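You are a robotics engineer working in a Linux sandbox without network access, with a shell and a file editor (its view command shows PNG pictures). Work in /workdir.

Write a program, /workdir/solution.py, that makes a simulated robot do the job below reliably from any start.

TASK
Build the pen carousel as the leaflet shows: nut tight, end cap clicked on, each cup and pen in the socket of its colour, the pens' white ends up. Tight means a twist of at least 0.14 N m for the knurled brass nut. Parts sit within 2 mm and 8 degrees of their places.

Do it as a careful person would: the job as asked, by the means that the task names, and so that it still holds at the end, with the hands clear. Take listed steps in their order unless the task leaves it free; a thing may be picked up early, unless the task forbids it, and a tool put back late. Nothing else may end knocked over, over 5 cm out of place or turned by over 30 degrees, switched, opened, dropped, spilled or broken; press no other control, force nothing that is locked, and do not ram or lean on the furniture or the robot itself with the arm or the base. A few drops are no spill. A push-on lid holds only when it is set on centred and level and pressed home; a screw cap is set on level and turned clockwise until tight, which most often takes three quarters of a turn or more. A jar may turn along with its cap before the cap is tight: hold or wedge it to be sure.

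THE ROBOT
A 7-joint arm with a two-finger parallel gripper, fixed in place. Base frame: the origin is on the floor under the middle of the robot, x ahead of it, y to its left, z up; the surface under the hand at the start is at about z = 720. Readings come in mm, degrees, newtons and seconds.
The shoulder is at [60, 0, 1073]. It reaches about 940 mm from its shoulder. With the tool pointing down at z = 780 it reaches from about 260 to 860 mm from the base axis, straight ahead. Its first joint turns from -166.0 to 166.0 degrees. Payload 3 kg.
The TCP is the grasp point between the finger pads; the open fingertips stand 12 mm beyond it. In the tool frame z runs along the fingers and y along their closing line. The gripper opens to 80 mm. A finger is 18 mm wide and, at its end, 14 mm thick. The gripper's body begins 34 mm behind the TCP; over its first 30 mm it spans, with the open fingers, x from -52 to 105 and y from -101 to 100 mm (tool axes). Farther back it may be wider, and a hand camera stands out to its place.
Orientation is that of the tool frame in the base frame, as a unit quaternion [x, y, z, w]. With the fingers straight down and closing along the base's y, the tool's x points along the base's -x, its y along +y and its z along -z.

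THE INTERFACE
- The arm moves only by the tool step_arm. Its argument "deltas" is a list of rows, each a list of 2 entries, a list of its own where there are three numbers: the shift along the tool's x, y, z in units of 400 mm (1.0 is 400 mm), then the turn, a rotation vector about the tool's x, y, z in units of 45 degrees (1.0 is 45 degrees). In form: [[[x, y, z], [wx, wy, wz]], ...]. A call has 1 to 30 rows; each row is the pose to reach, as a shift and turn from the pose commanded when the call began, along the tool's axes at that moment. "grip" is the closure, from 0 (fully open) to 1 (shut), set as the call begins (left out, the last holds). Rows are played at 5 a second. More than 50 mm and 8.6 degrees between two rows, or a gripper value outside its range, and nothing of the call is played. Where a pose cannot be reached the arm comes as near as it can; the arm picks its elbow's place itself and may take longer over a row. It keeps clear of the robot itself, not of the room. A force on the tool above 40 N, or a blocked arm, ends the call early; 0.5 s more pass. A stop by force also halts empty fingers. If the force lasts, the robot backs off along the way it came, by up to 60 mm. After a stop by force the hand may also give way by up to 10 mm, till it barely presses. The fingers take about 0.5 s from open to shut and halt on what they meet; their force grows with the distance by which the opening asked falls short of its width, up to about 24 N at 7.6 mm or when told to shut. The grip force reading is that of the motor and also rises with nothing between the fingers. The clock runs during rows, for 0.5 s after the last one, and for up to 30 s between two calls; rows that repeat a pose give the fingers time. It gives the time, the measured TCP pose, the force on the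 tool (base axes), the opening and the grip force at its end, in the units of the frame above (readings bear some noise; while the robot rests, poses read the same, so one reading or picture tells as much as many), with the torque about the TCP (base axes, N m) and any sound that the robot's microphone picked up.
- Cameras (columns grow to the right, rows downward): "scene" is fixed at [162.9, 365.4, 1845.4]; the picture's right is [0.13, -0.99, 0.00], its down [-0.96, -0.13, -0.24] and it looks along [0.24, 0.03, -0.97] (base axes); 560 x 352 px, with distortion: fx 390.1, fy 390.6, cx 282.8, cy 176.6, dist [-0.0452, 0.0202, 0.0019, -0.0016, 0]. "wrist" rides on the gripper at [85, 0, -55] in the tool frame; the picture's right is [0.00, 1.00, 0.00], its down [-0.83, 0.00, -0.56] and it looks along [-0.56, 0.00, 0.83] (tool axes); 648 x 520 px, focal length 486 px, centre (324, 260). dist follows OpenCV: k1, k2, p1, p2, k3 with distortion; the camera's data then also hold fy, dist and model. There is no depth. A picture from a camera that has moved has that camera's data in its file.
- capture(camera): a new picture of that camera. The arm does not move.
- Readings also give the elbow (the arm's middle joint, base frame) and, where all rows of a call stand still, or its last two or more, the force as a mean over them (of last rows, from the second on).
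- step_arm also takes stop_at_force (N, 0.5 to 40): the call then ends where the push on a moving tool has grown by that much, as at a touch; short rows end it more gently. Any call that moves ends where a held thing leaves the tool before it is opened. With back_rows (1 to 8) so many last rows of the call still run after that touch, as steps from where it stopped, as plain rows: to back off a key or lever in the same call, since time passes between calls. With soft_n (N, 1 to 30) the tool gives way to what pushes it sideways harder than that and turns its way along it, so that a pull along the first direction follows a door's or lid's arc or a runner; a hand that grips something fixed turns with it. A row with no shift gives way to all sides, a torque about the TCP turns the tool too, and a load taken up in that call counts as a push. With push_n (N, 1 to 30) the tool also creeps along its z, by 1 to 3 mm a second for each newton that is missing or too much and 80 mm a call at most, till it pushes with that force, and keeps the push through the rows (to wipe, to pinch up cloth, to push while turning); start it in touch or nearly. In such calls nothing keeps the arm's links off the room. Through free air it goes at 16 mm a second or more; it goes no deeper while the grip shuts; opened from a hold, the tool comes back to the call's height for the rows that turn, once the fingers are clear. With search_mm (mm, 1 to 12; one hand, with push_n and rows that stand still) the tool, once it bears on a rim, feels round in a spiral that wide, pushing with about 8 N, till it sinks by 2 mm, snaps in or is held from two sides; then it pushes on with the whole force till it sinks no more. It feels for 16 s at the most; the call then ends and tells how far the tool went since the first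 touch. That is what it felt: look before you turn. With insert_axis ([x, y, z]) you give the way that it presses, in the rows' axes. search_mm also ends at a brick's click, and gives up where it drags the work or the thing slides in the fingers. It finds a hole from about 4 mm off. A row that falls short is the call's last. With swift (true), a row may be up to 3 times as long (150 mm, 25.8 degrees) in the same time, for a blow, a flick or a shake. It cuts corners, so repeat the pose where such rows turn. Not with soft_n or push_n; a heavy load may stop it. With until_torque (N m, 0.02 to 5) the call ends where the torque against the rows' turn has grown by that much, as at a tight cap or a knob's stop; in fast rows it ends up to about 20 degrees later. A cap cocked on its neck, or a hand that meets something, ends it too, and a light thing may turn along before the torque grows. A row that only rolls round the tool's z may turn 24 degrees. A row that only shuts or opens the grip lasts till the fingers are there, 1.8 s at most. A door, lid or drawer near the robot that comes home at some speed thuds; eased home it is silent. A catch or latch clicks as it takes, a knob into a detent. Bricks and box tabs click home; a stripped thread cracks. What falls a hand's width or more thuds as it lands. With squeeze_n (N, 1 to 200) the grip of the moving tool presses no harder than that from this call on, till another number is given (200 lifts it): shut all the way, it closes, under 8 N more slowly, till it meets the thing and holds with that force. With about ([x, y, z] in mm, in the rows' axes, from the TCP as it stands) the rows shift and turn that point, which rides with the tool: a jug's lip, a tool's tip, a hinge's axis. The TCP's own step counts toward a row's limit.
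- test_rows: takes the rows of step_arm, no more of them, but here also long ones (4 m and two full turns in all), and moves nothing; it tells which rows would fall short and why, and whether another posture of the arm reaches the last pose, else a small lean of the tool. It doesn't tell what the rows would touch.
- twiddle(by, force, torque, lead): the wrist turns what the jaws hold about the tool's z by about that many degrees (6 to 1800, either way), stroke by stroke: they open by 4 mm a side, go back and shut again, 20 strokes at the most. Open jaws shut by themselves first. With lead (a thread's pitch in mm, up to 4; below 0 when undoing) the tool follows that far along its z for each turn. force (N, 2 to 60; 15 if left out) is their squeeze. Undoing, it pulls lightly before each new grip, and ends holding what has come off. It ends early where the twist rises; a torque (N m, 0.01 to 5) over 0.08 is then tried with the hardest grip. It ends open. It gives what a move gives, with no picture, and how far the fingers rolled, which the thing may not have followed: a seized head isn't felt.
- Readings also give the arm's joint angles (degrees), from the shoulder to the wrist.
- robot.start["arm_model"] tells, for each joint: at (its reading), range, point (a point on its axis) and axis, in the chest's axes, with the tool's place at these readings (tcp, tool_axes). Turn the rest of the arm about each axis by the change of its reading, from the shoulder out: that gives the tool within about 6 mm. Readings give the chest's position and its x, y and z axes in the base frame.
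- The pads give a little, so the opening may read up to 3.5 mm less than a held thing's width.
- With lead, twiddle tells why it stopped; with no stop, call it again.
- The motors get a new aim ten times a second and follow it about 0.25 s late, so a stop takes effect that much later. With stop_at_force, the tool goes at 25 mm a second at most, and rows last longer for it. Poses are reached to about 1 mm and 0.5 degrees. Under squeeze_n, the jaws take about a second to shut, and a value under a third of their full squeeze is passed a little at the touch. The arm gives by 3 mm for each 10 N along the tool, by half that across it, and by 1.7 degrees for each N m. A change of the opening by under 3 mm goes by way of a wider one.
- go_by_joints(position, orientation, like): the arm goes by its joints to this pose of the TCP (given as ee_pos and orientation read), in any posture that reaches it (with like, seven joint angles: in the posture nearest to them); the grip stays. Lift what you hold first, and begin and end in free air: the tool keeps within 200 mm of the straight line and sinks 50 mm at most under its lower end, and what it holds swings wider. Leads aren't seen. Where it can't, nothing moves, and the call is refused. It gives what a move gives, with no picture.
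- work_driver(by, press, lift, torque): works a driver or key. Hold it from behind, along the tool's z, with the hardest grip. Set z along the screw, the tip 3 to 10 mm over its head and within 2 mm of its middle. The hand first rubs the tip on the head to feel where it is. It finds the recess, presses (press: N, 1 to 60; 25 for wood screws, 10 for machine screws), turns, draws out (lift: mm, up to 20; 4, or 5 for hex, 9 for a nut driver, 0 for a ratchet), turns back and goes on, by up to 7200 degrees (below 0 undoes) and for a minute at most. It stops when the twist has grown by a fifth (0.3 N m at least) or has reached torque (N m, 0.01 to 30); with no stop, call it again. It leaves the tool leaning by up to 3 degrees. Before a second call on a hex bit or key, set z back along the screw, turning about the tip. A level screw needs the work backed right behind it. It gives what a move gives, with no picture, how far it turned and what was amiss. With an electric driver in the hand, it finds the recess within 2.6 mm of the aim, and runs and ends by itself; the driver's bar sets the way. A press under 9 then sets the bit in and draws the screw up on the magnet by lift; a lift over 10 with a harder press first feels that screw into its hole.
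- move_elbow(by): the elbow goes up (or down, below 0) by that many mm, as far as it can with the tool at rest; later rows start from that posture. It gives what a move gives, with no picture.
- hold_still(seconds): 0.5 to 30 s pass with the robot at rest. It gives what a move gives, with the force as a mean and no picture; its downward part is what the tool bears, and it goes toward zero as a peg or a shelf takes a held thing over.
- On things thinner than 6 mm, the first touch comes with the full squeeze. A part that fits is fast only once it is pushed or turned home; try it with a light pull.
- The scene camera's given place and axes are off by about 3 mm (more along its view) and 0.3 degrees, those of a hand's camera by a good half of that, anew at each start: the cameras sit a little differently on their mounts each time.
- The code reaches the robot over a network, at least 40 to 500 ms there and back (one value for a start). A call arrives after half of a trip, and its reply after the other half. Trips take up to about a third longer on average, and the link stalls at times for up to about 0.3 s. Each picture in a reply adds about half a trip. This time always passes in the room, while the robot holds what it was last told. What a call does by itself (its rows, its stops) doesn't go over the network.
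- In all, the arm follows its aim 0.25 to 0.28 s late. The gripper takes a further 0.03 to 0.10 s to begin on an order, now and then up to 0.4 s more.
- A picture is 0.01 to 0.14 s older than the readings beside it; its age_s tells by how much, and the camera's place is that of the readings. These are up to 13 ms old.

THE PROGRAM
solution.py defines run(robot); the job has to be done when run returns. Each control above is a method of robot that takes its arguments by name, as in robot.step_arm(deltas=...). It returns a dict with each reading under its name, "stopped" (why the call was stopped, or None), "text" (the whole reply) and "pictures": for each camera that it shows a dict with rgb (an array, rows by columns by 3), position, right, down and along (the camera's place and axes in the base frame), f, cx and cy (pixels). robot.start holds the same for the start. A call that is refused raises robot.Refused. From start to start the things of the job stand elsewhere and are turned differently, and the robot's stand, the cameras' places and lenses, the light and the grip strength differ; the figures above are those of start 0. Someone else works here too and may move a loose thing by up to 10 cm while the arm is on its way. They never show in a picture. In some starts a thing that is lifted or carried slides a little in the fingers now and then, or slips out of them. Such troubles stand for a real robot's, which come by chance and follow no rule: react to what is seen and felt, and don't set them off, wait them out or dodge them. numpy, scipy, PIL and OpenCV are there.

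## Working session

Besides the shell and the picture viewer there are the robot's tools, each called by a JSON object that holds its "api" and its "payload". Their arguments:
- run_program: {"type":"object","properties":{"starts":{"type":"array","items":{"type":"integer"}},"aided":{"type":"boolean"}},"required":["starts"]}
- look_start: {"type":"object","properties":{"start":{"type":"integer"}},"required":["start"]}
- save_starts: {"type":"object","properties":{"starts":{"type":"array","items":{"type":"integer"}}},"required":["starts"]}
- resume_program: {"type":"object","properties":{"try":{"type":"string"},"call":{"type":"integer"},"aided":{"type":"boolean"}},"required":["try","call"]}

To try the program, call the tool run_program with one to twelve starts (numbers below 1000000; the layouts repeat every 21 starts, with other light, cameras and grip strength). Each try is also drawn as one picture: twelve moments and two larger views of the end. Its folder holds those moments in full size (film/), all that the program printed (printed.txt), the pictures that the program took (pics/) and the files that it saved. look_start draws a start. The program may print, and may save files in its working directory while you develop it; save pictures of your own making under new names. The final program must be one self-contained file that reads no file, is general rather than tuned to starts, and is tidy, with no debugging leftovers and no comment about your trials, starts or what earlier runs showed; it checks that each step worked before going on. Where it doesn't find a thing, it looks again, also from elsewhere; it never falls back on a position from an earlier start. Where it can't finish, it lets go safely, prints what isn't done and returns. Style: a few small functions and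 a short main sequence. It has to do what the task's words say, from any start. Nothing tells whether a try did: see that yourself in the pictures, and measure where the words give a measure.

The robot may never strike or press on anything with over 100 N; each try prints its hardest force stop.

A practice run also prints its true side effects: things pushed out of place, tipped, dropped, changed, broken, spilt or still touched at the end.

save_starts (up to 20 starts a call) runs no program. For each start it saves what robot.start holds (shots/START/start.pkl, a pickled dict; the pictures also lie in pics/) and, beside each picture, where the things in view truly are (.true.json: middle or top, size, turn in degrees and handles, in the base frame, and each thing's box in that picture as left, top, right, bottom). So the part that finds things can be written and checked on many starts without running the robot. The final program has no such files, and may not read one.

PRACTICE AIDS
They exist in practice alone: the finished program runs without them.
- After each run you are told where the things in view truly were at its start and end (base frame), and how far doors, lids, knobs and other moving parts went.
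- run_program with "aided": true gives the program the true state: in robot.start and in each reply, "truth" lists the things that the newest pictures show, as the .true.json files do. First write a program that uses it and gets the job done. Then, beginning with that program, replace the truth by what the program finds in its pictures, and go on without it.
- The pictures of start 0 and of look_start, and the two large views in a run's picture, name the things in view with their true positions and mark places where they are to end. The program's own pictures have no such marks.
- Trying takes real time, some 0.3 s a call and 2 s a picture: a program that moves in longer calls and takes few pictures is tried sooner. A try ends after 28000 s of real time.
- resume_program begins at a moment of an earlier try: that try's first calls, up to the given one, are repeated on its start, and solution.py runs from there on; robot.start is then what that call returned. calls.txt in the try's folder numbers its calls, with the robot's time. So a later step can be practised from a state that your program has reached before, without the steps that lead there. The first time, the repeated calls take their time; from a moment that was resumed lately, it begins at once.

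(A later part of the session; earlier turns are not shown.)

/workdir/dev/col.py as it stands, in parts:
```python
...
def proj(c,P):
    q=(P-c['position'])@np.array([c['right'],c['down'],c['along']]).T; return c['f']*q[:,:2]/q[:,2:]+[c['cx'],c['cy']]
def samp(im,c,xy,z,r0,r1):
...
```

View /workdir/v/a.png

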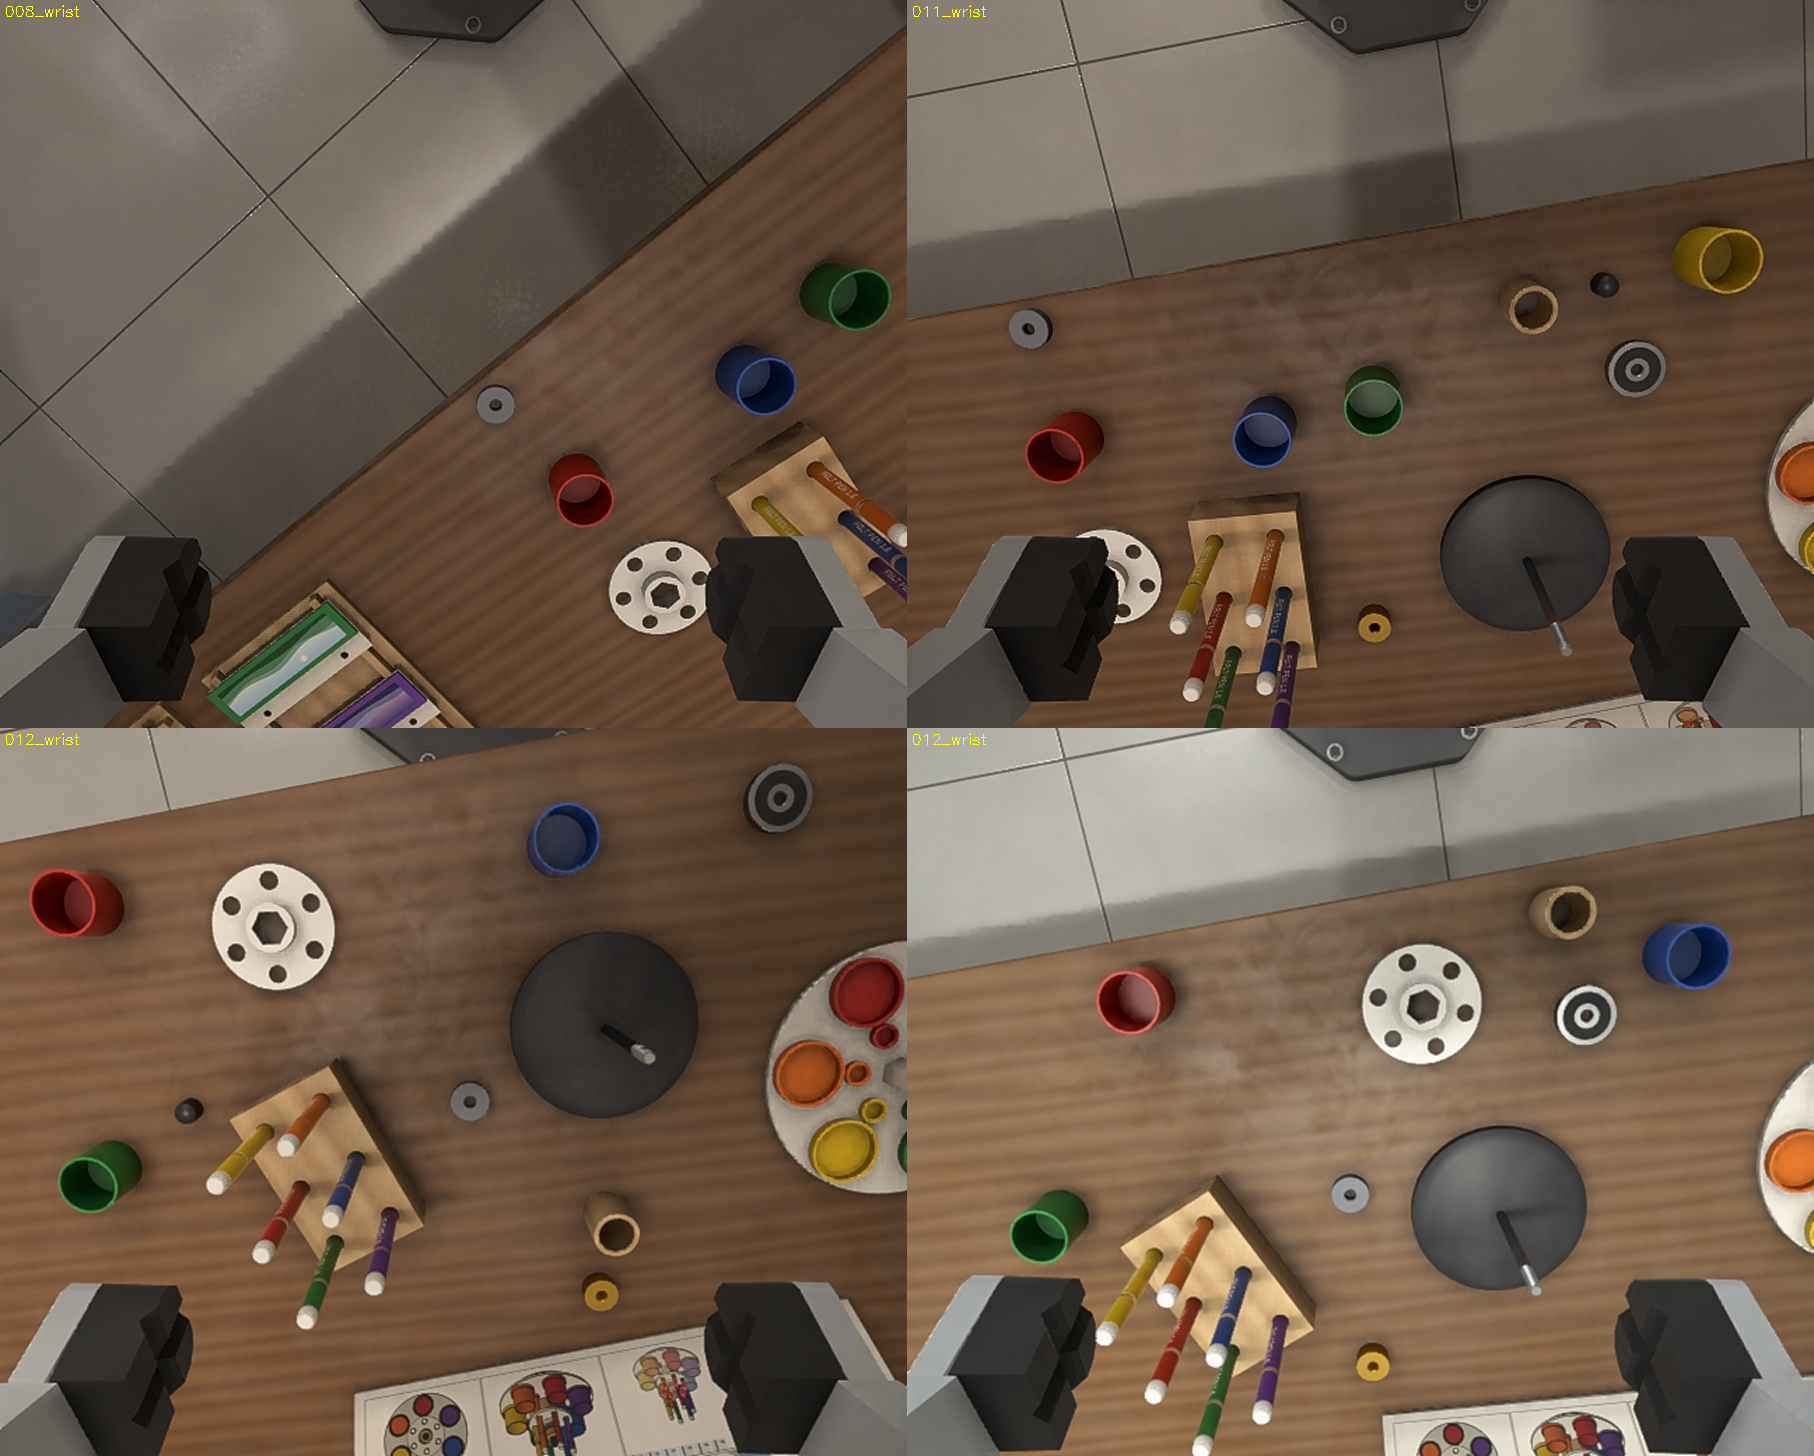

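```bash
mkdir -p /workdir/src; cd /workdir; cat > src/a_kit.py <<'E'
"""Builds the pen carousel: finds the parts with the wrist camera and fits them in the leaflet's order.

Lengths are in mm and angles in degrees. A pose is a 4 x 4 matrix in the base frame; a part's
origin is the middle of its underside, and its z runs up its axis.
"""
from dataclasses import dataclass, field
from functools import cached_property

import cv2
import numpy as np
from scipy.optimize import least_squares
from scipy.spatial.transform import Rotation

TABLE = 720.0
SHOULDER = np.array([60.0, 0.0, 1073.0])
X, Y, Z = np.eye(3)
COLOURS = ("red", "orange", "yellow", "green", "blue", "purple")  # anticlockwise on the turntable


# ---------------------------------------------------------------- geometry

def pose(position=(0, 0, 0), turn=(0, 0, 0)):
    """The pose with this position and rotation vector."""
    m = np.eye(4)
    m[:3, :3] = Rotation.from_rotvec(np.asarray(turn, float), degrees=True).as_matrix()
    m[:3, 3] = position
    return m


def apply(m, points):
    return np.asarray(points, float) @ m[:3, :3].T + m[:3, 3]


def heading(angle):
    return np.array([np.cos(np.radians(angle)), np.sin(np.radians(angle)), 0.0])


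def angle_of(vector):
    return np.degrees(np.arctan2(vector[1], vector[0]))


def wrap(angle, period=360.0):
    return (angle + period / 2) % period - period / 2


def sixfold(distance, z, radius):
    return [(*(distance * heading(60 * k))[:2], z, radius) for k in range(6)]


# ---------------------------------------------------------------- the kit

@dataclass
class Shape:
    """What a kind of part looks like, in its own frame."""
    body: list                                  # stacked cylinders: radius, bottom, top
    rims: list                                  # circular edges on the axis: height, radius
    marks: list                                 # coloured annuli: tint, height, inner and outer radius
    walls: list = field(default_factory=list)   # cylinders whose sides show: radius, bottom, top
    holes: list = field(default_factory=list)   # circular edges off the axis: x, y, height, radius
    hexes: list = field(default_factory=list)   # hexagonal edges: height, half width across flats
    width: float = 0.0                          # between the fingers
    hold: float = 0.0                           # height of the TCP above the underside when gripped

    @property
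    def radius(self):
        return max(r for r, _, _ in self.body)

    @property
    def height(self):
        return max(top for _, _, top in self.body)


SHAPES = {
    "turntable": Shape([(98.3, 0, 5), (12, 5, 68)], [(5, 98.3), (68, 4.4)],
                       [("pale", 5, 0, 96), ("vivid", 13, 50, 90)],
                       holes=sixfold(70, 13.5, 25.4) + sixfold(70, 13.5, 23.3) + sixfold(33, 13.5, 8.3),
                       width=22, hold=68),
    "foot": Shape([(70, 0, 8), (4, 8, 128)], [(8, 70)], [("dark", 10, 0, 67)], walls=[(4, 16, 124)]),
    "ring": Shape([(44, 0, 6), (17, 6, 16)], [(6, 44)], [("pale", 6, 0, 43)],
                  holes=sixfold(33, 6, 6.6), hexes=[(16, 11.3)], width=35, hold=20),
    "bearing": Shape([(22, 0, 10)], [(10, 22), (10, 18), (10, 9)],
                     [("grey", 10, 6, 21), ("dark", 10, 10, 17)], walls=[(22, 1, 9)], width=44, hold=14),
    "cup": Shape([(22, 0, 42)], [(42, 22), (42, 20)], [("own", 42, 20, 22), ("own", 38, 0, 21)],
                 walls=[(22, 2, 40)], width=44, hold=40),
    "collar": Shape([(15, 0, 9)], [(9, 15), (9, 4.5)], [("grey", 9, 6, 14), ("wood", 5, 19, 23)],
                    walls=[(15, 1, 8)], width=30, hold=14),
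    "nut": Shape([(14, 0, 14)], [(14, 14), (14, 4.5)], [("brass", 14, 6, 13)],
                 walls=[(14, 1, 13)], width=28, hold=14),
    "sleeve": Shape([(17, 0, 46)], [(46, 17), (46, 13.1)], [("wood", 46, 14, 16), ("wood", 20, 0, 16)],
                    walls=[(17, 2, 44)], width=34, hold=44),
    "cap": Shape([(9, 0, 20)], [(9, 9)], [("dark", 10, 0, 7), ("wood", 9, 14, 19)],
                 walls=[(9, 1, 14)], width=18, hold=15),
    "pen": Shape([(6, 0, 135)], [(133, 5.5)],
                 [("pale", 131, 0, 4), ("own", 110, 0, 4), ("own", 85, 0, 4), ("own", 60, 0, 4)],
                 walls=[(6, 35, 120)], width=12, hold=128),
}
PEN_IN_BLOCK = 8.0      # height of a pen's tip above the table
LEAFLET_WIDTH = 420.0

TINTS = {               # hue, saturation, and brightness relative to the table's
    "red": ((-15, 11), (0.35, 1), (0.15, 9)),
    "orange": ((11, 31), (0.6, 1), (0.2, 9)),
    "yellow": ((35, 65), (0.5, 1), (0.2, 9)),
    "green": ((85, 165), (0.25, 1), (0.1, 9)),
    "blue": ((200, 245), (0.3, 1), (0.1, 9)),
    "purple": ((252, 305), (0.25, 1), (0.1, 9)),
    "brass": ((33, 66), (0.25, 1), (0.3, 9)),
    "wood": ((12, 42), (0.17, 0.66), (0.15, 9)),
    "vivid": ((-20, 340), (0.35, 1), (0.1, 9)),
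    "grey": ((-20, 340), (0, 0.22), (0, 9)),
    "dark": ((-20, 340), (0, 0.27), (0, 0.95)),
    "pale": ((-20, 340), (0, 0.22), (0.95, 9)),
}
WOOD = np.array([1.0, 0.775, 0.59])     # the table's colour in white light


@dataclass(eq=False)
class Part:
    kind: str
    colour: str = ""
    pose: np.ndarray = None
    fitted: bool = False

    @property
    def name(self):
        return f"{self.colour} {self.kind}".strip()

    @property
    def shape(self):
        return SHAPES[self.kind]

    @property
    def place(self):
        return self.pose[:3, 3]

    @property
    def rest(self):
        """Height of the underside while the part waits on the table."""
        return TABLE + (PEN_IN_BLOCK if self.kind == "pen" else 0)

    def columns(self):
        """The part as upright cylinders: x, y, radius, bottom, top."""
        x, y, z = self.place
        return [(x, y, r, z + low, z + high) for r, low, high in self.shape.body]
E
cat > src/b_vision.py <<'E'


# ---------------------------------------------------------------- pictures

def finger_boxes(opening):
    """The fingers as boxes in the tool frame: lowest and highest corner."""
    half = opening / 2
    one = [((-10, half, -5), (10, half + 15, 12.5)), ((-11, half + 8, -13), (11, half + 21, -5)),
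           ((-11, half + 11, -34), (11, half + 27, -13))]
    return one + [((a[0], -b[1], a[2]), (b[0], -a[1], b[2])) for a, b in one]


def box_points(box, step=1000.0):
    """Points on a box's surface, its corners among them."""
    axes = [np.linspace(a, b, int(np.ceil((b - a) / step)) + 1) for a, b in zip(*box)]
    grid = np.stack(np.meshgrid(*axes), -1).reshape(-1, 3)
    return grid[((grid == box[0]) | (grid == box[1])).any(1)]


def to_hsv(rgb):
    hue, saturation, value = cv2.split(cv2.cvtColor(rgb.astype(np.float32), cv2.COLOR_RGB2HSV))
    return (hue + 20) % 360 - 20, saturation, value


def grain(image):
    """Edge direction per pixel as (cos 2a, sin 2a), fading to zero where there is no clear edge."""
    level = np.log(image + 25)
    gx, gy = (cv2.Sobel(level, cv2.CV_32F, dx, 1 - dx, scale=1 / 8) for dx in (1, 0))
    xx, yy, xy = (cv2.GaussianBlur((a * b).sum(2), (0, 0), 0.7) for a, b in ((gx, gx), (gy, gy), (gx, gy)))
    return np.dstack([xx - yy, 2 * xy]) / (xx + yy + 0.05 ** 2)[..., None]


class Optics:
    """What is learnt about the wrist camera: its colour cast and how it really sits on its mount."""

    def __init__(self):
        self.gains = np.ones(3)
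        self.mount = np.zeros(6)

    def balance(self, views):
        pixels = np.vstack([view.raw[::4, ::4].reshape(-1, 3) for view in views])
        hue, saturation, _ = (channel[0] for channel in to_hsv(pixels[None]))
        wood = pixels[(hue > 10) & (hue < 40) & (saturation > 0.28) & (saturation < 0.7)]
        self.gains = WOOD / np.median(wood / wood[:, :1], axis=0)


class View:
    """One picture of the wrist camera."""

    def __init__(self, picture, tool, opening, optics):
        self.raw = np.asarray(picture["rgb"])
        self.tool, self.opening, self.optics = tool, opening, optics
        self.lens = np.array([[picture["f"], 0, picture["cx"]], [0, picture["f"], picture["cy"]], [0, 0, 1]])
        self.nominal = pose(picture["position"])
        self.nominal[:3, :3] = Rotation.from_matrix(
            np.transpose([picture[axis] for axis in ("right", "down", "along")])).as_matrix()

    @property
    def camera(self):
        return self.nominal @ pose(self.optics.mount[:3], self.optics.mount[3:])

    def project(self, points):
        q = apply(np.linalg.inv(self.camera), points) @ self.lens.T
        return q[:, :2] / np.maximum(q[:, 2:], 1)

    @cached_property
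    def image(self):
        return cv2.GaussianBlur((self.raw * self.optics.gains).astype(np.float32), (0, 0), 0.7)

    @cached_property
    def clear(self):
        """The pixels that the fingers leave free."""
        mask = np.pad(np.ones(np.subtract(self.raw.shape[:2], 2), np.uint8), 1)
        for box in finger_boxes(self.opening):
            corners = self.project(apply(self.tool, box_points(box)))
            cv2.fillConvexPoly(mask, cv2.convexHull(corners.astype(np.int32)), 0)
        return cv2.erode(mask, np.ones((7, 7), np.uint8)).astype(np.float32)

    @cached_property
    def hsv(self):
        hue, saturation, value = to_hsv(self.image)
        wood = (hue > 15) & (hue < 36) & (saturation > 0.25) & (saturation < 0.6)
        return hue, saturation, value / np.median(value[wood] if wood.mean() > 0.02 else value)

    def tint(self, name):
        inside = [(channel >= low) & (channel <= high) for channel, (low, high) in zip(self.hsv, TINTS[name])]
        return np.all(inside, axis=0) * self.clear

    def flatten(self, layer, z, corner, size, cell=1.0):
        """A layer of the picture laid onto a level grid at height z."""
        plane = np.array([[cell, 0, corner[0]], [0, cell, corner[1]], [0, 0, z], [0, 0, 1]])
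        warp = self.lens @ np.linalg.inv(self.camera)[:3] @ plane
        return cv2.warpPerspective(layer, warp, size, flags=cv2.INTER_LINEAR | cv2.WARP_INVERSE_MAP)


# ---------------------------------------------------------------- finding things

def annulus(inner, outer):
    """An averaging kernel over an annulus, and the direction of each of its cells."""
    span = np.arange(-int(outer) - 1, int(outer) + 2)
    dx, dy = np.meshgrid(span, span)
    distance = np.hypot(dx, dy)
    weight = np.clip(outer + 0.5 - distance, 0, 1) * np.clip(distance - inner + 0.5, 0, 1)
    return (weight / weight.sum()).astype(np.float32), np.arctan2(dy, dx).astype(np.float32)


def likeness(view, part, corner, size, base):
    """For each place of a 1 mm grid, how much the picture looks like the part standing there (0 to 1)."""
    score = np.ones(size[::-1], np.float32)
    for tint, z, inner, outer in part.shape.marks:
        layer = view.flatten(view.tint(part.colour if tint == "own" else tint), base + z, corner, size)
        score *= np.clip(cv2.filter2D(layer, -1, annulus(inner, outer)[0]), 0, 1) ** (1 / len(part.shape.marks))
    edges = 0
    for z, radius in part.shape.rims:
        cos, sin = cv2.split(grain(view.flatten(view.image, base + z, corner, size)))
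        weight, angle = annulus(radius - 0.5, radius + 0.5)
        edges += cv2.filter2D(cos, -1, weight * np.cos(2 * angle)) + cv2.filter2D(sin, -1, weight * np.sin(2 * angle))
    return score * np.clip(edges / len(part.shape.rims), 0, 1)


def sightings(view, part, centre, reach, base, count=4):
    """The places within reach of the centre that look most like the part: score, x, y."""
    half = int(reach + part.shape.radius + 12)
    corner = np.asarray(centre[:2]) - half
    score = likeness(view, part, corner, (2 * half + 1,) * 2, base)
    score *= cv2.circle(np.zeros_like(score), (half, half), int(reach), 1, -1)
    found = []
    for _ in range(count):
        _, best, _, cell = cv2.minMaxLoc(score)
        found.append((best, *(corner + cell)))
        cv2.circle(score, cell, 12, 0, -1)
    return found
E
cat > dev/lib.py <<'E'
import json,glob,os,sys
exec(''.join(open(f).read() for f in sorted(glob.glob('/workdir/src/[a-y]_*.py'))))
CAMT=np.eye(4); CAMT[:3,3]=[85,0,-55]; _a=np.radians(34.2); CAMT[:3,:3]=np.array([[0,1,0],[-np.cos(_a),0,-np.sin(_a)],[-np.sin(_a),0,np.cos(_a)]]).T
def load(f,optics,opening=80):
    c=json.load(open(f[:-4]+'.json')); c['rgb']=cv2.imread(f)[...,::-1]; v=View(c,None,opening,optics); v.tool=v.nominal@np.linalg.inv(CAMT); v.file=f; return v
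def truth(s):
    out={}
    for f in glob.glob(f'/workdir/shots/{s%21}/pics/*.true.json'):
        for o in json.load(open(f))['things']:
            w=o['name'].split(); out[(w[0]+' ' if w[-1] in('cup','pen') else '')+w[-1]]=o
    return out
E
cat > dev/t1.py <<'E'
from lib import *
import time
for s in map(int,sys.argv[1:]):
    op=Optics(); vs=[load(f,op) for f in sorted(glob.glob(f'/workdir/runs/011_start{s}/pics/*wrist.png'))[1:]]; op.balance(vs); t=truth(s); t0=time.time()
    parts=[Part(k,c) for k in SHAPES for c in (COLOURS if k in('cup','pen') else [''])]; out=[]; done=[]
    for p in parts:
        S=[]
        for v in vs:
            c=v.camera; ctr=c[:3,3]+c[:3,2]*(TABLE-c[2,3])/c[2,2]; S+=sightings(v,p,ctr,420,p.rest)
        S=np.array(S); ok=np.ones(len(S),bool)
        for q in done: ok&=np.linalg.norm(S[:,1:]-q.place[:2],axis=1)>q.shape.radius+p.shape.radius
        S=S[ok]; d=np.linalg.norm(S[:,None,1:]-S[None,:,1:],axis=2); tot=((d<7)*S[:,0]**2).sum(1); i=tot.argmax(); rest=d[i]>=7
        p.pose=pose([*S[i,1:],p.rest]); done.append(p)
        e=np.linalg.norm(S[i,1:]-t[p.name]['centre'][:2]) if p.name in t else -1
        out.append('%s %.2f/%.2f(%d)%s'%(p.colour[:1]+p.kind[:4],S[d[i]<7,0].max(),S[rest,0].max(),(S[d[i]<7,0]>.2).sum(),' !!%d'%e if e>6 else ''))
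    print(s,round(time.time()-t0),' '.join(out))
E
cd dev; OMP_NUM_THREADS=1 python3 t1.py 1 2 3 4 5 & OMP_NUM_THREADS=1 python3 t1.py 6 7 8 9 10 11; wait
```

```text
1 65 turn 0.48/0.20(2) foot 0.85/0.31(2) ring 0.83/0.35(2) bear 0.96/0.28(2) rcup 0.92/0.41(3) ocup 0.92/0.38(2) ycup 0.78/0.41(1) gcup 0.66/0.24(2) bcup 0.91/0.42(3) pcup 0.87/0.34(1) coll 0.91/0.33(2) nut 0.94/0.33(2) slee 0.89/0.43(3) cap 0.65/0.40(1) rpen 0.48/0.22(1) open 0.65/0.02(2) ypen 0.80/0.05(2) gpen 0.54/0.20(1) bpen 0.09/0.04(0) !!336 ppen 0.34/0.18(1)
2 54 turn 0.49/0.19(2) foot 0.94/0.30(3) ring 0.81/0.27(3) bear 0.97/0.30(3) rcup 0.92/0.41(3) ocup 0.93/0.46(1) ycup 0.95/0.33(2) gcup 0.91/0.37(2) bcup 0.85/0.38(2) pcup 0.88/0.36(2) coll 0.92/0.21(1) nut 0.89/0.22(2) slee 0.89/0.45(3) cap 0.94/0.35(3) rpen 0.35/0.00(1) open 0.83/0.04(2) ypen 0.87/0.08(1) gpen 0.57/0.01(1) bpen 0.55/0.07(1) ppen 0.00/0.00(0)
3 56 turn 0.49/0.20(2) foot 0.89/0.31(2) ring 0.84/0.33(2) bear 0.97/0.24(3) rcup 0.91/0.36(2) ocup 0.92/0.47(1) ycup 0.95/0.59(2) gcup 0.90/0.34(1) bcup 0.89/0.26(2) pcup 0.89/0.40(3) coll 0.91/0.58(2) nut 0.95/0.30(3) slee 0.91/0.40(2) cap 0.82/0.40(2) rpen 0.29/0.07(1) !!6 open 0.47/0.11(2) ypen 0.83/0.30(2) gpen 0.35/0.29(1) !!434 bpen 0.18/0.14(0) !!292 ppen 0.16/0.11(0)
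4 67 turn 0.49/0.19(2) foot 0.93/0.28(3) ring 0.81/0.30(2) bear 0.97/0.32(3) rcup 0.93/0.43(2) ocup 0.93/0.57(2) ycup 0.95/0.58(2) gcup 0.61/0.20(1) bcup 0.90/0.35(2) pcup 0.86/0.32(1) coll 0.66/0.22(1) nut 0.95/0.32(2) slee 0.96/0.44(3) cap 0.80/0.37(2) rpen 0.28/0.26(1) !!458 open 0.79/0.54(2) ypen 0.83/0.09(2) gpen 0.51/0.01(1) bpen 0.24/0.01(1) ppen 0.18/0.15(0) !!449
5 66 turn 0.49/0.21(1) foot 0.88/0.30(2) ring 0.68/0.38(1) bear 0.96/0.26(2) rcup 0.91/0.44(2) ocup 0.91/0.58(2) ycup 0.96/0.60(3) gcup 0.90/0.36(3) bcup 0.90/0.41(2) pcup 0.86/0.45(2) coll 0.92/0.16(3) nut 0.89/0.23(1) slee 0.87/0.30(2) cap 0.90/0.33(2) rpen 0.45/0.35(1) open 0.72/0.52(1) ypen 0.84/0.01(1) gpen 0.24/0.17(1) !!412 bpen 0.45/0.04(1) ppen 0.00/0.00(0)
6 67 turn 0.50/0.19(2) foot 0.91/0.24(2) ring 0.81/0.38(3) bear 0.96/0.26(3) rcup 0.92/0.50(3) ocup 0.91/0.46(1) ycup 0.95/0.58(2) gcup 0.92/0.39(2) bcup 0.86/0.24(2) pcup 0.88/0.44(2) coll 0.93/0.31(3) nut 0.87/0.26(2) slee 0.89/0.35(2) cap 0.86/0.35(2) rpen 0.51/0.24(2) open 0.67/0.32(2) ypen 0.80/0.01(2) gpen 0.62/0.26(2) bpen 0.51/0.00(2) ppen 0.63/0.35(1)
7 55 turn 0.49/0.18(2) foot 0.91/0.26(2) !!6 ring 0.87/0.34(2) bear 0.96/0.36(2) rcup 0.89/0.43(2) ocup 0.90/0.51(2) ycup 0.93/0.48(2) gcup 0.90/0.32(2) bcup 0.87/0.43(3) pcup 0.87/0.40(2) coll 0.93/0.30(3) nut 0.91/0.29(2) slee 0.95/0.40(2) cap 0.70/0.35(1) rpen 0.53/0.11(1) open 0.78/0.26(2) ypen 0.78/0.23(2) gpen 0.57/0.27(1) !!6 bpen 0.11/0.05(0) !!408 ppen 0.20/0.19(0)
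8 55 turn 0.49/0.18(2) foot 0.87/0.24(2) ring 0.80/0.33(3) bear 0.97/0.25(2) rcup 0.90/0.37(2) ocup 0.90/0.43(2) ycup 0.93/0.47(1) gcup 0.91/0.41(2) bcup 0.91/0.47(3) pcup 0.88/0.39(2) coll 0.92/0.18(3) nut 0.87/0.26(1) slee 0.95/0.45(2) cap 0.74/0.40(1) rpen 0.53/0.35(1) open 0.77/0.10(1) ypen 0.27/0.07(1) gpen 0.54/0.24(1) bpen 0.52/0.13(1) ppen 0.53/0.30(1)
9 67 turn 0.46/0.21(2) foot 0.93/0.30(3) ring 0.82/0.34(2) bear 0.93/0.29(2) rcup 0.92/0.34(2) ocup 0.92/0.48(3) ycup 0.93/0.54(2) gcup 0.91/0.38(2) bcup 0.37/0.25(1) !!32 pcup 0.91/0.36(2) coll 0.76/0.35(1) !!137 nut 0.27/0.25(1) slee 0.92/0.37(2) cap 0.86/0.36(2) rpen 0.28/0.17(1) !!526 open 0.83/0.48(1) ypen 0.74/0.21(2) gpen 0.52/0.21(1) bpen 0.03/0.02(0) !!418 ppen 0.14/0.08(0)
10 67 turn 0.50/0.20(2) foot 0.91/0.30(2) ring 0.81/0.34(3) bear 0.94/0.27(2) rcup 0.92/0.43(3) ocup 0.88/0.52(3) ycup 0.95/0.65(2) gcup 0.90/0.35(1) bcup 0.91/0.44(3) pcup 0.86/0.32(1) coll 0.91/0.20(3) nut 0.95/0.25(2) slee 0.86/0.36(2) cap 0.70/0.31(1) rpen 0.51/0.38(1) open 0.81/0.27(1) ypen 0.00/0.00(0) !!1073 gpen 0.46/0.18(1) !!7 bpen 0.49/0.13(1) ppen 0.54/0.33(1)
11 58 turn 0.48/0.20(2) foot 0.92/0.27(2) ring 0.81/0.37(2) bear 0.96/0.28(2) rcup 0.10/0.08(0) !!360 ocup 0.93/0.55(2) ycup 0.94/0.48(1) gcup 0.91/0.36(2) bcup 0.88/0.28(2) pcup 0.85/0.39(2) coll 0.93/0.34(3) nut 0.95/0.26(2) slee 0.60/0.40(1) !!6 cap 0.94/0.40(2) rpen 0.36/0.15(1) open 0.81/0.14(2) ypen 0.76/0.07(2) gpen 0.66/0.22(1) bpen 0.54/0.16(1) ppen 0.48/0.27(1)
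```

```bash
cd /workdir; python3 - <<'E'
s=open('src/a_kit.py').read()
s=s.replace('''    holes: list = field(default_factory=list)   # circular edges off the axis: x, y, height, radius
''','''    lines: list = field(default_factory=list)   # further circular edges: x, y, height, radius
''').replace('holes=','lines=')
s=s.replace('''    hold: float = 0.0                           # height of the TCP above the underside when gripped
''','''    hold: float = 0.0                           # height of the TCP above the underside when gripped
    ledge: float = 0.0                          # height of the surface under the fingertips then
    mouth: float = 0.0                          # height above the table at which it meets its place
    seat: float = 0.0                           # height of the underside above the table when fitted
''')
a=s.index('SHAPES = {'); b=s.index('PEN_IN_BLOCK')
s=s[:a]+'''def underside(radius):
    return [(0, 0, 0, radius)]


SHAPES = {
    "turntable": Shape([(98.3, 0, 5), (11, 5, 68)], [(5, 98.3)], [("pale", 5, 0, 96), ("vivid", 13, 50, 90)],
                       lines=sixfold(70, 13.5, 25.4) + sixfold(70, 13.5, 23.3) + sixfold(33, 13.5, 8.3),
                       width=22, hold=69, mouth=128, seat=24),
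    "foot": Shape([(70, 0, 8), (4, 8, 128)], [(8, 70)], [("dark", 10, 0, 67)], walls=[(4, 30, 124)]),
    "ring": Shape([(44, 0, 6), (17, 6, 16)], [(6, 44)], [("pale", 6, 0, 43)],
                  lines=sixfold(33, 6, 6.6), hexes=[(16, 11.3)], width=35, ledge=6, mouth=92, seat=76),
    "bearing": Shape([(22, 0, 10)], [(10, 22), (10, 18), (10, 9)], [("grey", 10, 6, 21), ("dark", 10, 10, 17)],
                     walls=[(22, 1, 9)], width=44, mouth=128, seat=14),
    "cup": Shape([(22, 0, 42)], [(42, 22), (42, 20)], [("own", 42, 20, 22), ("own", 38, 0, 21)],
                 walls=[(22, 2, 40)], lines=underside(22), width=44, hold=40, mouth=38, seat=30),
    "nut": Shape([(14, 0, 14)], [(14, 14), (14, 4.5)], [("brass", 14, 6, 13)],
                 walls=[(14, 1, 13)], lines=underside(14), width=28, mouth=128, seat=101),
    "collar": Shape([(15, 0, 9)], [(9, 15), (9, 4.5)], [("grey", 9, 6, 14), ("wood", 5, 19, 23)],
                    walls=[(15, 1, 8)], lines=underside(15), width=30, mouth=128, seat=92),
    "sleeve": Shape([(17, 0, 46)], [(46, 17), (46, 13.1)], [("wood", 46, 14, 16), ("wood", 20, 0, 16)],
                    walls=[(17, 2, 44)], lines=underside(17), width=34, hold=46, mouth=92, seat=30),
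    "cap": Shape([(9, 0, 20)], [(9, 9)], [("dark", 10, 0, 7), ("wood", 9, 14, 19)],
                 walls=[(9, 1, 14)], lines=underside(9), width=18, hold=15, mouth=128, seat=116),
    "pen": Shape([(6, 0, 135)], [(134, 5.5)], [("pale", 132, 0, 4), ("own", 112, 0, 4), ("own", 95, 0, 4)],
                 walls=[(6, 30, 120)], width=12, hold=128, mouth=82, seat=30),
}
'''+s[b:]
s=s.replace('''"brass": ((33, 66), (0.25, 1), (0.3, 9)),''','''"brass": ((33, 66), (0.17, 1), (0.3, 9)),''')
s=s.replace('''def sixfold(''','''def raised(m, by):
    return pose(by * Z) @ m


def sixfold(''')
open('src/a_kit.py','w').write(s)

s=open('src/b_vision.py').read()
s=s.replace('''        return cv2.GaussianBlur((self.raw * self.optics.gains).astype(np.float32), (0, 0), 0.7)
''','''        burnt = self.raw.max(2, keepdims=True) > 250
        return cv2.GaussianBlur((self.raw * np.where(burnt, 1, self.optics.gains)).astype(np.float32), (0, 0), 0.7)

    @cached_property
    def grain(self):
        return grain(self.image)
''')
s=s.replace('''        self.nominal = pose(picture["position"])
''','''        self.tints = {}
        self.nominal = pose(picture["position"])
''')
s=s.replace('''        inside = [(channel >= low) & (channel <= high) for channel, (low, high) in zip(self.hsv, TINTS[name])]
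        return np.all(inside, axis=0) * self.clear
''','''        if name not in self.tints:
            inside = [(channel >= low) & (channel <= high) for channel, (low, high) in zip(self.hsv, TINTS[name])]
            self.tints[name] = np.all(inside, axis=0)
        return self.tints[name] * self.clear

    def sample(self, layer, pixels):
        pixels = pixels.astype(np.float32)
        return cv2.remap(layer, pixels[None, :, 0], pixels[None, :, 1], cv2.INTER_LINEAR)[0]

    def shows(self, points, columns=()):
        """Which points are in the picture and hidden neither by a finger nor by an upright cylinder."""
        seen = self.sample(self.clear, self.project(points)) > 0.9
        ray = self.camera[:3, 3] - points
        for x, y, radius, bottom, top in columns:
            enter, leave = (np.clip((z - points[:, 2]) / ray[:, 2], 0, 1) for z in (bottom + 0.4, top - 0.4))
            offset = points[:, :2] - (x, y)
            nearest = np.clip(-(offset * ray[:, :2]).sum(1) / (ray[:, :2] ** 2).sum(1), enter, leave)
            seen &= (leave <= enter) | (np.linalg.norm(offset + nearest[:, None] * ray[:, :2], axis=1) > radius - 0.2)
        return seen
''')
a=s.index('# ---------------------------------------------------------------- finding things')
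s=s[:a]+'''# ---------------------------------------------------------------- finding things

CELL = 1.5      # of the grids on which things are sought


def annulus(inner, outer):
    """An averaging kernel over an annulus, and the direction of each of its cells."""
    span = np.arange(-int(outer / CELL) - 1, int(outer / CELL) + 2)
    dx, dy = np.meshgrid(span, span)
    distance = np.hypot(dx, dy)
    weight = np.clip(outer / CELL + 0.5 - distance, 0, 1) * np.clip(distance - inner / CELL + 0.5, 0, 1)
    return (weight / weight.sum()).astype(np.float32), np.arctan2(dy, dx).astype(np.float32)


def roundness(view, z, radius, corner, size):
    """For each cell of a grid, how clearly a circle at this height shows round it."""
    fine = view.flatten(view.image, z, corner - CELL / 4, (2 * size, 2 * size), CELL / 2)
    cos, sin = cv2.split(cv2.resize(grain(fine), (size, size), interpolation=cv2.INTER_AREA))
    weight, angle = annulus(radius - CELL / 2, radius + CELL / 2)
    return cv2.filter2D(cos, -1, weight * np.cos(2 * angle)) + cv2.filter2D(sin, -1, weight * np.sin(2 * angle))


def sightings(view, parts, centre, reach, count=4):
    """For parts of one kind, the places within reach of the centre that look most like each: score, x, y."""
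    shape, base = parts[0].shape, parts[0].rest
    half = int((reach + shape.radius + 12) / CELL)
    corner, size = np.asarray(centre[:2]) - half * CELL, 2 * half + 1
    edges = np.mean([roundness(view, base + z, radius, corner, size) for z, radius in shape.rims], axis=0)
    edges = np.clip(edges, 0, 1) * cv2.circle(np.zeros_like(edges), (half, half), int(reach / CELL), 1, -1)
    found = {part: [] for part in parts}
    for part in parts:
        score = edges.copy()
        for tint, z, inner, outer in shape.marks:
            layer = view.tint(part.colour if tint == "own" else tint)
            share = cv2.filter2D(view.flatten(layer, base + z, corner, (size, size), CELL), -1, annulus(inner, outer)[0])
            score *= np.clip(share, 0, 1) ** (1 / len(shape.marks))
        for _ in range(count):
            _, best, _, cell = cv2.minMaxLoc(score)
            found[part].append((best, *(corner + CELL * np.array(cell))))
            cv2.circle(score, cell, int(12 / CELL), 0, -1)
    return found


def mosaic(views, tint, corner, size, cell):
    """The share of the views in which each cell of the table's plane has this tint."""
    hits = sum(view.flatten(view.tint(tint), TABLE + 1, corner, (size, size), cell) for view in views)
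    looks = sum(view.flatten(view.clear, TABLE + 1, corner, (size, size), cell) for view in views)
    return hits / np.maximum(looks, 0.5)


def find_leaflet(views, centre):
    """The pose of the leaflet's lower edge near the centre: x points away from its face, y along it."""
    cell, size = 3.0, 401
    corner = centre[:2] - cell * (size // 2)
    paper, wood = (mosaic(views, tint, corner, size, cell) for tint in ("pale", "wood"))
    length = int(LEAFLET_WIDTH / cell)
    best = (-1, None)
    for angle in angle_of(centre - SHOULDER) + np.arange(-75, 75, 1.5):
        spin = cv2.getRotationMatrix2D((size // 2, size // 2), angle, 1)
        p, w = (cv2.warpAffine(layer, spin, (size, size)) for layer in (paper, wood))
        ends = cv2.blur(w, (8, 10))
        score = (np.roll(cv2.blur(p, (3, length)), -2, 1) * np.roll(cv2.blur(w, (5, length)), 4, 1)
                 * np.roll(1 - cv2.blur(w, (25, length)), -13, 1)
                 * (0.3 + np.roll(ends, (length // 2 + 8, -3), (0, 1)) + np.roll(ends, (-length // 2 - 8, -3), (0, 1))))
        _, value, _, at = cv2.minMaxLoc(score)
        if value > best[0]:
            best = (value, pose(centre, angle * Z) @ pose((*(cell * (np.array(at) - size // 2)), 0)))
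    return best


# ---------------------------------------------------------------- measuring things

def outline(part, view):
    """Points on the part's edges as this view sees them, and the edges' directions, in the base frame."""
    shape, points, tangents = part.shape, [], []
    for x, y, z, radius in [(0, 0, z, radius) for z, radius in shape.rims] + shape.lines:
        around = np.linspace(0, 2 * np.pi, int(16 + 1.2 * radius), endpoint=False)
        points.append(np.c_[x + radius * np.cos(around), y + radius * np.sin(around), z + 0 * around])
        tangents.append(np.c_[-np.sin(around), np.cos(around), 0 * around])
    eye = apply(np.linalg.inv(part.pose), view.camera[:3, 3])
    for radius, bottom, top in shape.walls:
        heights = np.linspace(bottom, top, int(5 + (top - bottom) / 4))
        spread = np.degrees(np.arccos(min(radius / np.hypot(*eye[:2]), 1)))
        for side in (-spread, spread):
            points.append(radius * heading(angle_of(eye) + side) + np.outer(heights, Z))
            tangents.append(np.tile(Z, (len(heights), 1)))
    for z, apothem in shape.hexes:
        for angle in range(0, 360, 60):
            along = heading(angle + 90)
            points.append(apothem * (heading(angle) + np.outer(np.linspace(-0.4, 0.4, 5), along)) + z * Z)
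            tangents.append(np.tile(along, (5, 1)))
    return apply(part.pose, np.vstack(points)), np.vstack(tangents) @ part.pose[:3, :3].T


def visible_outline(parts, view, others):
    """The same for several parts, without what they, the others or the fingers hide."""
    points, tangents = [], []
    for part in parts:
        p, t = outline(part, view)
        upright = part.pose[2, 2] > np.cos(np.radians(0.3))
        blockers = [c for q in parts if q is not part or upright for c in q.columns()]
        blockers += [(x, y, r + 1.5, low - 1, high + 1) for q in others for x, y, r, low, high in q.columns()]
        seen = view.shows(p, blockers) & (upright or faces(part, p, view))
        points.append(p[seen])
        tangents.append(t[seen])
    return np.vstack(points), np.vstack(tangents)


def faces(part, points, view):
    """Which points the part itself doesn't hide, however it is tilted."""
    inward = np.linalg.inv(part.pose)
    local, eye = apply(inward, points), apply(inward, view.camera[:3, 3])
    return unobstructed(local, eye, [(0, 0, *cylinder) for cylinder in part.shape.body])


def normals(view, points, tangents):
    """Where the points lie in the picture, and the direction across their edges there."""
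    pixels = view.project(points)
    along = view.project(points + 0.1 * tangents) - pixels
    along /= np.linalg.norm(along, axis=1, keepdims=True) + 1e-9
    return pixels, along[:, ::-1] * (1, -1)


def match(view, points, tangents, layer):
    """How well the picture's edges run along the given ones (-1 to 1)."""
    if len(points) < 8:
        return 0.0
    pixels, across = normals(view, points, tangents)
    doubled = np.c_[across[:, 0] ** 2 - across[:, 1] ** 2, 2 * across[:, 0] * across[:, 1]]
    return float((view.sample(layer, pixels) * doubled).sum(1).mean())


def agreement(view, parts, others=()):
    return match(view, *visible_outline(parts, view, others), view.grain)


def nearest_edges(view, points, tangents, window):
    """The picture's edge beside each point, within a window of some pixels: place, normal, strength."""
    pixels, across = normals(view, points, tangents)
    steps = np.arange(-window - 1, window + 1.01, 0.25)
    profile = 0
    for shift in (-1, 0, 1):
        spots = pixels[:, None] + steps[:, None] * across[:, None] + shift * (across[:, ::-1] * (1, -1))[:, None]
        profile += cv2.remap(view.image, spots.astype(np.float32), None, cv2.INTER_CUBIC) / 3
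    slope = np.linalg.norm(profile[:, 4:] - profile[:, :-4], axis=2)
    before, here, after, steps = slope[:, :-2], slope[:, 1:-1], slope[:, 2:], steps[3:-3]
    merit = ((here >= before) & (here > after)) * here * np.exp(-0.5 * (steps / window) ** 2)
    at = (np.arange(len(points)), merit.argmax(1))
    offset = steps[at[1]] + 0.125 * (before - after)[at] / np.minimum((before - 2 * here + after)[at], -1e-6)
    return pixels + np.clip(offset, -window, window)[:, None] * across, across, merit[at]


def shifted(frame, twist):
    """The motion, in the base frame, of a shift and turn along a frame's axes."""
    return frame @ pose(twist[:3], twist[3:]) @ np.linalg.inv(frame)


def refine(views, parts, frame, spread, others=(), windows=(5, 3, 2, 1.5), mount_spread=(0,) * 6):
    """Moves the parts, as one body, till their edges lie on those in the pictures.

    The spreads say how far the body may be off along and about the frame's axes, and the camera on its mount.
    """
    optics = views[0].optics
    spread = np.r_[spread, mount_spread]
    free, change = spread > 0, np.zeros(12)
    first_poses, first_mount = [part.pose for part in parts], optics.mount
    for window in windows:
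        undo, pairs = np.linalg.inv(shifted(frame, change[:6])), []
        for view in views:
            points, tangents = visible_outline(parts, view, others)
            if len(points):
                pixels, across, strength = nearest_edges(view, points, tangents, window)
                pairs.append((view, apply(undo, points), pixels, across * (strength > 4)[:, None]))

        def misfit(values):
            change[free] = values
            optics.mount, motion = first_mount + change[6:], shifted(frame, change[:6])
            gaps = [((view.project(apply(motion, points)) - pixels) * across).sum(1)
                    for view, points, pixels, across in pairs]
            gaps = np.concatenate(gaps + [[]]) / (window / 3)
            return np.r_[gaps / np.sqrt(1 + gaps ** 2), values / spread[free]]

        misfit(least_squares(misfit, change[free], x_scale=spread[free], max_nfev=8).x)
        for part, first in zip(parts, first_poses):
            part.pose = shifted(frame, change[:6]) @ first


def scan(view, parts, frame, ranges, others=(), blur=1.0):
    """Moves the parts, as one body, to the best of all shifts and turns along the frame's axes in the ranges."""
    points, tangents = visible_outline(parts, view, others)
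    layer = cv2.GaussianBlur(view.grain, (0, 0), blur)
    twists = np.stack(np.meshgrid(*ranges), -1).reshape(-1, 6)
    motions = [shifted(frame, twist) for twist in twists]
    best = max(motions, key=lambda m: match(view, apply(m, points), tangents @ m[:3, :3].T, layer))
    for part in parts:
        part.pose = best @ part.pose


def socket_turn(views, turntable, others=()):
    """By how much the turntable's pose must turn for its coloured sockets to lie on those in the pictures."""
    angles, votes = np.arange(360.0), np.zeros(360)
    spots = [(70 + r * np.cos(a), r * np.sin(a), 13.5) for r in (15, 24) for a in np.arange(0, 6.28, 0.35)]
    points = np.vstack([apply(turntable.pose @ pose(turn=angle * Z), spots) for angle in angles])
    for view in views:
        seen, pixels = view.shows(points, [c for q in others for c in q.columns()]), view.project(points)
        for k, colour in enumerate(COLOURS):
            votes += np.roll((view.sample(view.tint(colour), pixels) * seen).reshape(360, -1).sum(1), -60 * k)
    return angles[votes.argmax()]
'''
a=s.index("        seen = self.sample(self.clear"); b=s.index("    def flatten")
s=s[:a]+'''        in_picture = self.sample(self.clear, self.project(points)) > 0.9
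        return in_picture & unobstructed(points, self.camera[:3, 3], columns)

'''+s[b:]
s=s.replace('''def to_hsv(''','''def unobstructed(points, eye, columns):
    """Which points the eye sees past these upright cylinders."""
    seen, ray = np.ones(len(points), bool), eye - points
    for x, y, radius, bottom, top in columns:
        enter, leave = np.sort([np.clip((z - points[:, 2]) / ray[:, 2], 0, 1) for z in (bottom + 0.2, top - 0.2)], 0)
        offset = points[:, :2] - (x, y)
        nearest = np.clip(-(offset * ray[:, :2]).sum(1) / (ray[:, :2] ** 2).sum(1), enter, leave)
        seen &= (leave <= enter) | (np.linalg.norm(offset + nearest[:, None] * ray[:, :2], axis=1) > radius - 0.2)
    return seen


def to_hsv(''')
s=s.replace('''        upright = part.pose[2, 2] > np.cos(np.radians(0.3))
        blockers = [c for q in parts if q is not part or upright for c in q.columns()]
''','''        blockers = [c for q in parts if q is not part for c in q.columns()]
''').replace("(upright or faces(part, p, view))","faces(part, p, view)")
open('src/b_vision.py','w').write(s)
E
cat > dev/t1.py <<'E'
from lib import *
import time
for s in map(int,sys.argv[1:]):
    op=Optics(); vs=[load(f,op) for f in sorted(glob.glob(f'/workdir/runs/011_start{s}/pics/*wrist.png'))[1:]]; op.balance(vs); t=truth(s); t0=time.time()
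    out=[]; done=[]
    for k in SHAPES:
      parts=[Part(k,c) for c in (COLOURS if k in('cup','pen') else [''])]; F=[]
      for v in vs:
        c=v.camera; ctr=c[:3,3]+c[:3,2]*(TABLE-c[2,3])/c[2,2]; F.append(sightings(v,parts,ctr,400))
      for p in parts:
        S=np.vstack([f[p] for f in F]); ok=np.ones(len(S),bool)
        for q in done: ok&=np.linalg.norm(S[:,1:]-q.place[:2],axis=1)>q.shape.radius+p.shape.radius
        S=S[ok]; d=np.linalg.norm(S[:,None,1:]-S[None,:,1:],axis=2); tot=((d<7)*S[:,0]**2).sum(1); i=tot.argmax(); rest=d[i]>=7
        p.pose=pose([*S[i,1:],p.rest]); done.append(p)
        e=np.linalg.norm(S[i,1:]-t[p.name]['centre'][:2]) if p.name in t else -1
        out.append('%s %.0f/%.0f%s'%(p.colour[:1]+p.kind[:3],100*S[d[i]<7,0].max(),100*S[rest,0].max(),' !!%d'%e if e>8 else ''))
    t1=time.time(); sc,L=find_leaflet(vs,done[1].place); tt=done[0]; a=socket_turn(vs,tt); tt.pose=tt.pose@pose(turn=a*Z); refine(vs,[tt],tt.pose,(5,5,0,0,0,5),mount_spread=(2,2,2,.2,.2,.2))
    print(s,round(t1-t0),round(time.time()-t1),' '.join(out),'L %.2f'%sc,L[:2,3].round(),round(angle_of(L[:,0])),a,round(angle_of(tt.pose[:,0]),1),t['turntable']['yaw'],(tt.place[:2]-t['turntable']['centre'][:2]).round(1),op.mount.round(2))
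E
cd dev; export OMP_NUM_THREADS=1; python3 t1.py 1 2 3 4 5 & python3 t1.py 6 7 8 9 10 11; wait
```

```text
1 32 2 tur 47/19 foo 79/27 rin 80/28 bea 92/25 rcup 88/36 ocup 88/23 ycup 75/36 gcup 61/21 bcup 86/37 pcup 79/30 nut 91/28 col 87/30 sle 86/36 cap 61/35 rpen 79/40 open 65/9 ypen 76/8 gpen 81/35 bpen 62/8 ppen 78/34 L 1.88 [487. 673.] 48 240.0 -120.6 -30.0 [2.3 0.3] [ 0.89  2.04 -0.6   0.15 -0.02  0.07]
2 32 2 tur 48/13 foo 90/27 rin 79/24 bea 93/27 rcup 86/36 ocup 91/40 ycup 94/32 gcup 88/33 bcup 78/30 pcup 82/31 nut 84/20 col 90/19 sle 87/48 cap 93/30 rpen 75/20 open 82/1 ypen 84/5 gpen 76/28 bpen 80/9 ppen 8/0 L 2.06 [686. 500.] 39 238.0 -122.5 -33.0 [-0.4  0.9] [-0.14  3.39 -0.8  -0.11  0.   -0.03]
3 29 2 tur 48/15 foo 83/27 rin 81/29 bea 96/22 rcup 85/32 ocup 89/42 ycup 92/52 gcup 86/30 bcup 85/21 pcup 84/33 nut 94/29 col 86/32 sle 85/34 cap 76/36 rpen 32/21 open 41/9 ypen 76/30 gpen 66/37 bpen 30/18 !!323 ppen 62/32 L 2.02 [539. 620.] 46 56.0 56.1 146.0 [1.1 1. ] [ 0.01  2.58 -0.85 -0.14 -0.1  -0.03]
4 29 2 tur 48/12 foo 86/22 rin 78/27 bea 91/29 rcup 87/39 ocup 89/50 ycup 93/51 gcup 58/15 bcup 86/35 pcup 79/27 nut 94/31 col 61/20 sle 94/36 cap 75/34 rpen 61/38 open 70/24 ypen 75/15 gpen 75/20 bpen 68/12 ppen 68/23 L 1.95 [797. 141.] -6 181.0 -179.6 -90.0 [1.4 2. ] [ 0.14  3.6  -0.05  0.18  0.05  0.09]
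5 27 1 tur 46/14 foo 82/24 rin 66/32 bea 92/23 rcup 86/38 ocup 88/50 ycup 94/54 gcup 82/31 bcup 85/35 pcup 79/38 nut 86/21 col 87/16 sle 82/25 cap 88/29 rpen 79/28 open 74/47 ypen 82/1 gpen 37/29 !!430 bpen 75/8 ppen 22/14 L 0.44 [159. 754.] 46 239.0 -120.8 -31.0 [0.8 2.6] [ 0.67  3.05 -4.59 -0.02 -0.07  0.05]
6 33 2 tur 49/13 foo 84/20 rin 79/33 bea 94/23 rcup 87/42 ocup 88/39 ycup 92/51 gcup 86/34 bcup 81/20 pcup 82/37 nut 81/22 col 91/29 sle 87/30 cap 82/31 rpen 74/39 open 71/23 ypen 76/6 gpen 77/39 bpen 74/8 ppen 73/49 L 2.06 [612. 528.] 48 245.0 -115.2 -25.0 [-0.8  0.2] [ 1.62  1.16 -1.83  0.06  0.07  0.17]
7 33 2 tur 48/15 foo 86/20 rin 85/29 bea 93/33 rcup 83/37 ocup 85/45 ycup 90/42 gcup 85/29 bcup 82/37 pcup 82/34 nut 87/29 col 87/26 sle 93/32 cap 66/30 rpen 78/38 open 80/26 ypen 77/24 gpen 74/39 bpen 51/26 ppen 69/29 L 2.01 [532. 588.] 45 234.0 -125.9 -36.0 [-3.  -3.8] [-2.06  1.59 -1.94  0.39  0.3  -0.01]
8 29 1 tur 48/13 foo 82/20 rin 78/30 bea 96/23 rcup 85/33 ocup 87/40 ycup 90/42 gcup 88/36 bcup 88/41 pcup 82/33 nut 82/23 col 90/18 sle 92/36 cap 68/34 rpen 77/27 open 71/14 ypen 20/13 gpen 51/23 bpen 75/10 ppen 76/28 L 0.96 [656. 576.] 42 250.0 -109.6 -19.0 [2.9 1.8] [-0.76  1.77  1.17 -0.14 -0.04 -0.01]
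9 29 1 tur 45/18 foo 85/25 rin 80/30 bea 88/26 rcup 87/30 ocup 88/42 ycup 89/46 gcup 87/34 bcup 34/21 !!32 pcup 85/31 nut 92/26 col 31/30 !!475 sle 88/31 cap 82/31 rpen 44/42 open 75/23 ypen 64/21 gpen 76/28 bpen 62/11 ppen 73/16 L 2.04 [740. 142.] 7 182.0 -178.3 -88.0 [-0.3 -2.6] [-1.04  0.34 -0.93  0.2   0.15 -0.03]
10 28 1 tur 49/12 foo 84/26 rin 78/30 bea 91/24 rcup 87/36 ocup 83/44 ycup 92/57 gcup 87/30 bcup 87/39 pcup 79/27 nut 94/25 col 87/17 sle 82/30 cap 66/25 rpen 79/36 open 76/20 ypen 7/0 !!406 gpen 39/36 bpen 77/10 ppen 79/28 L 1.57 [636. 548.] 42 233.0 -126.8 -37.0 [0.  1.5] [ 0.77  2.58 -1.52 -0.01 -0.02  0.06]
11 28 1 tur 48/19 foo 86/20 rin 79/33 bea 92/26 rcup 8/6 !!359 ocup 90/48 ycup 91/42 gcup 87/32 bcup 85/25 pcup 80/32 nut 93/24 col 90/26 sle 54/34 cap 91/35 rpen 59/41 open 74/21 ypen 66/17 gpen 77/28 bpen 73/18 ppen 52/19 L 2.02 [686. 276.] 6 262.0 -98.1 -8.0 [2.9 1.9] [-0.18  2.39 -2.04  0.09  0.04  0.03]
```

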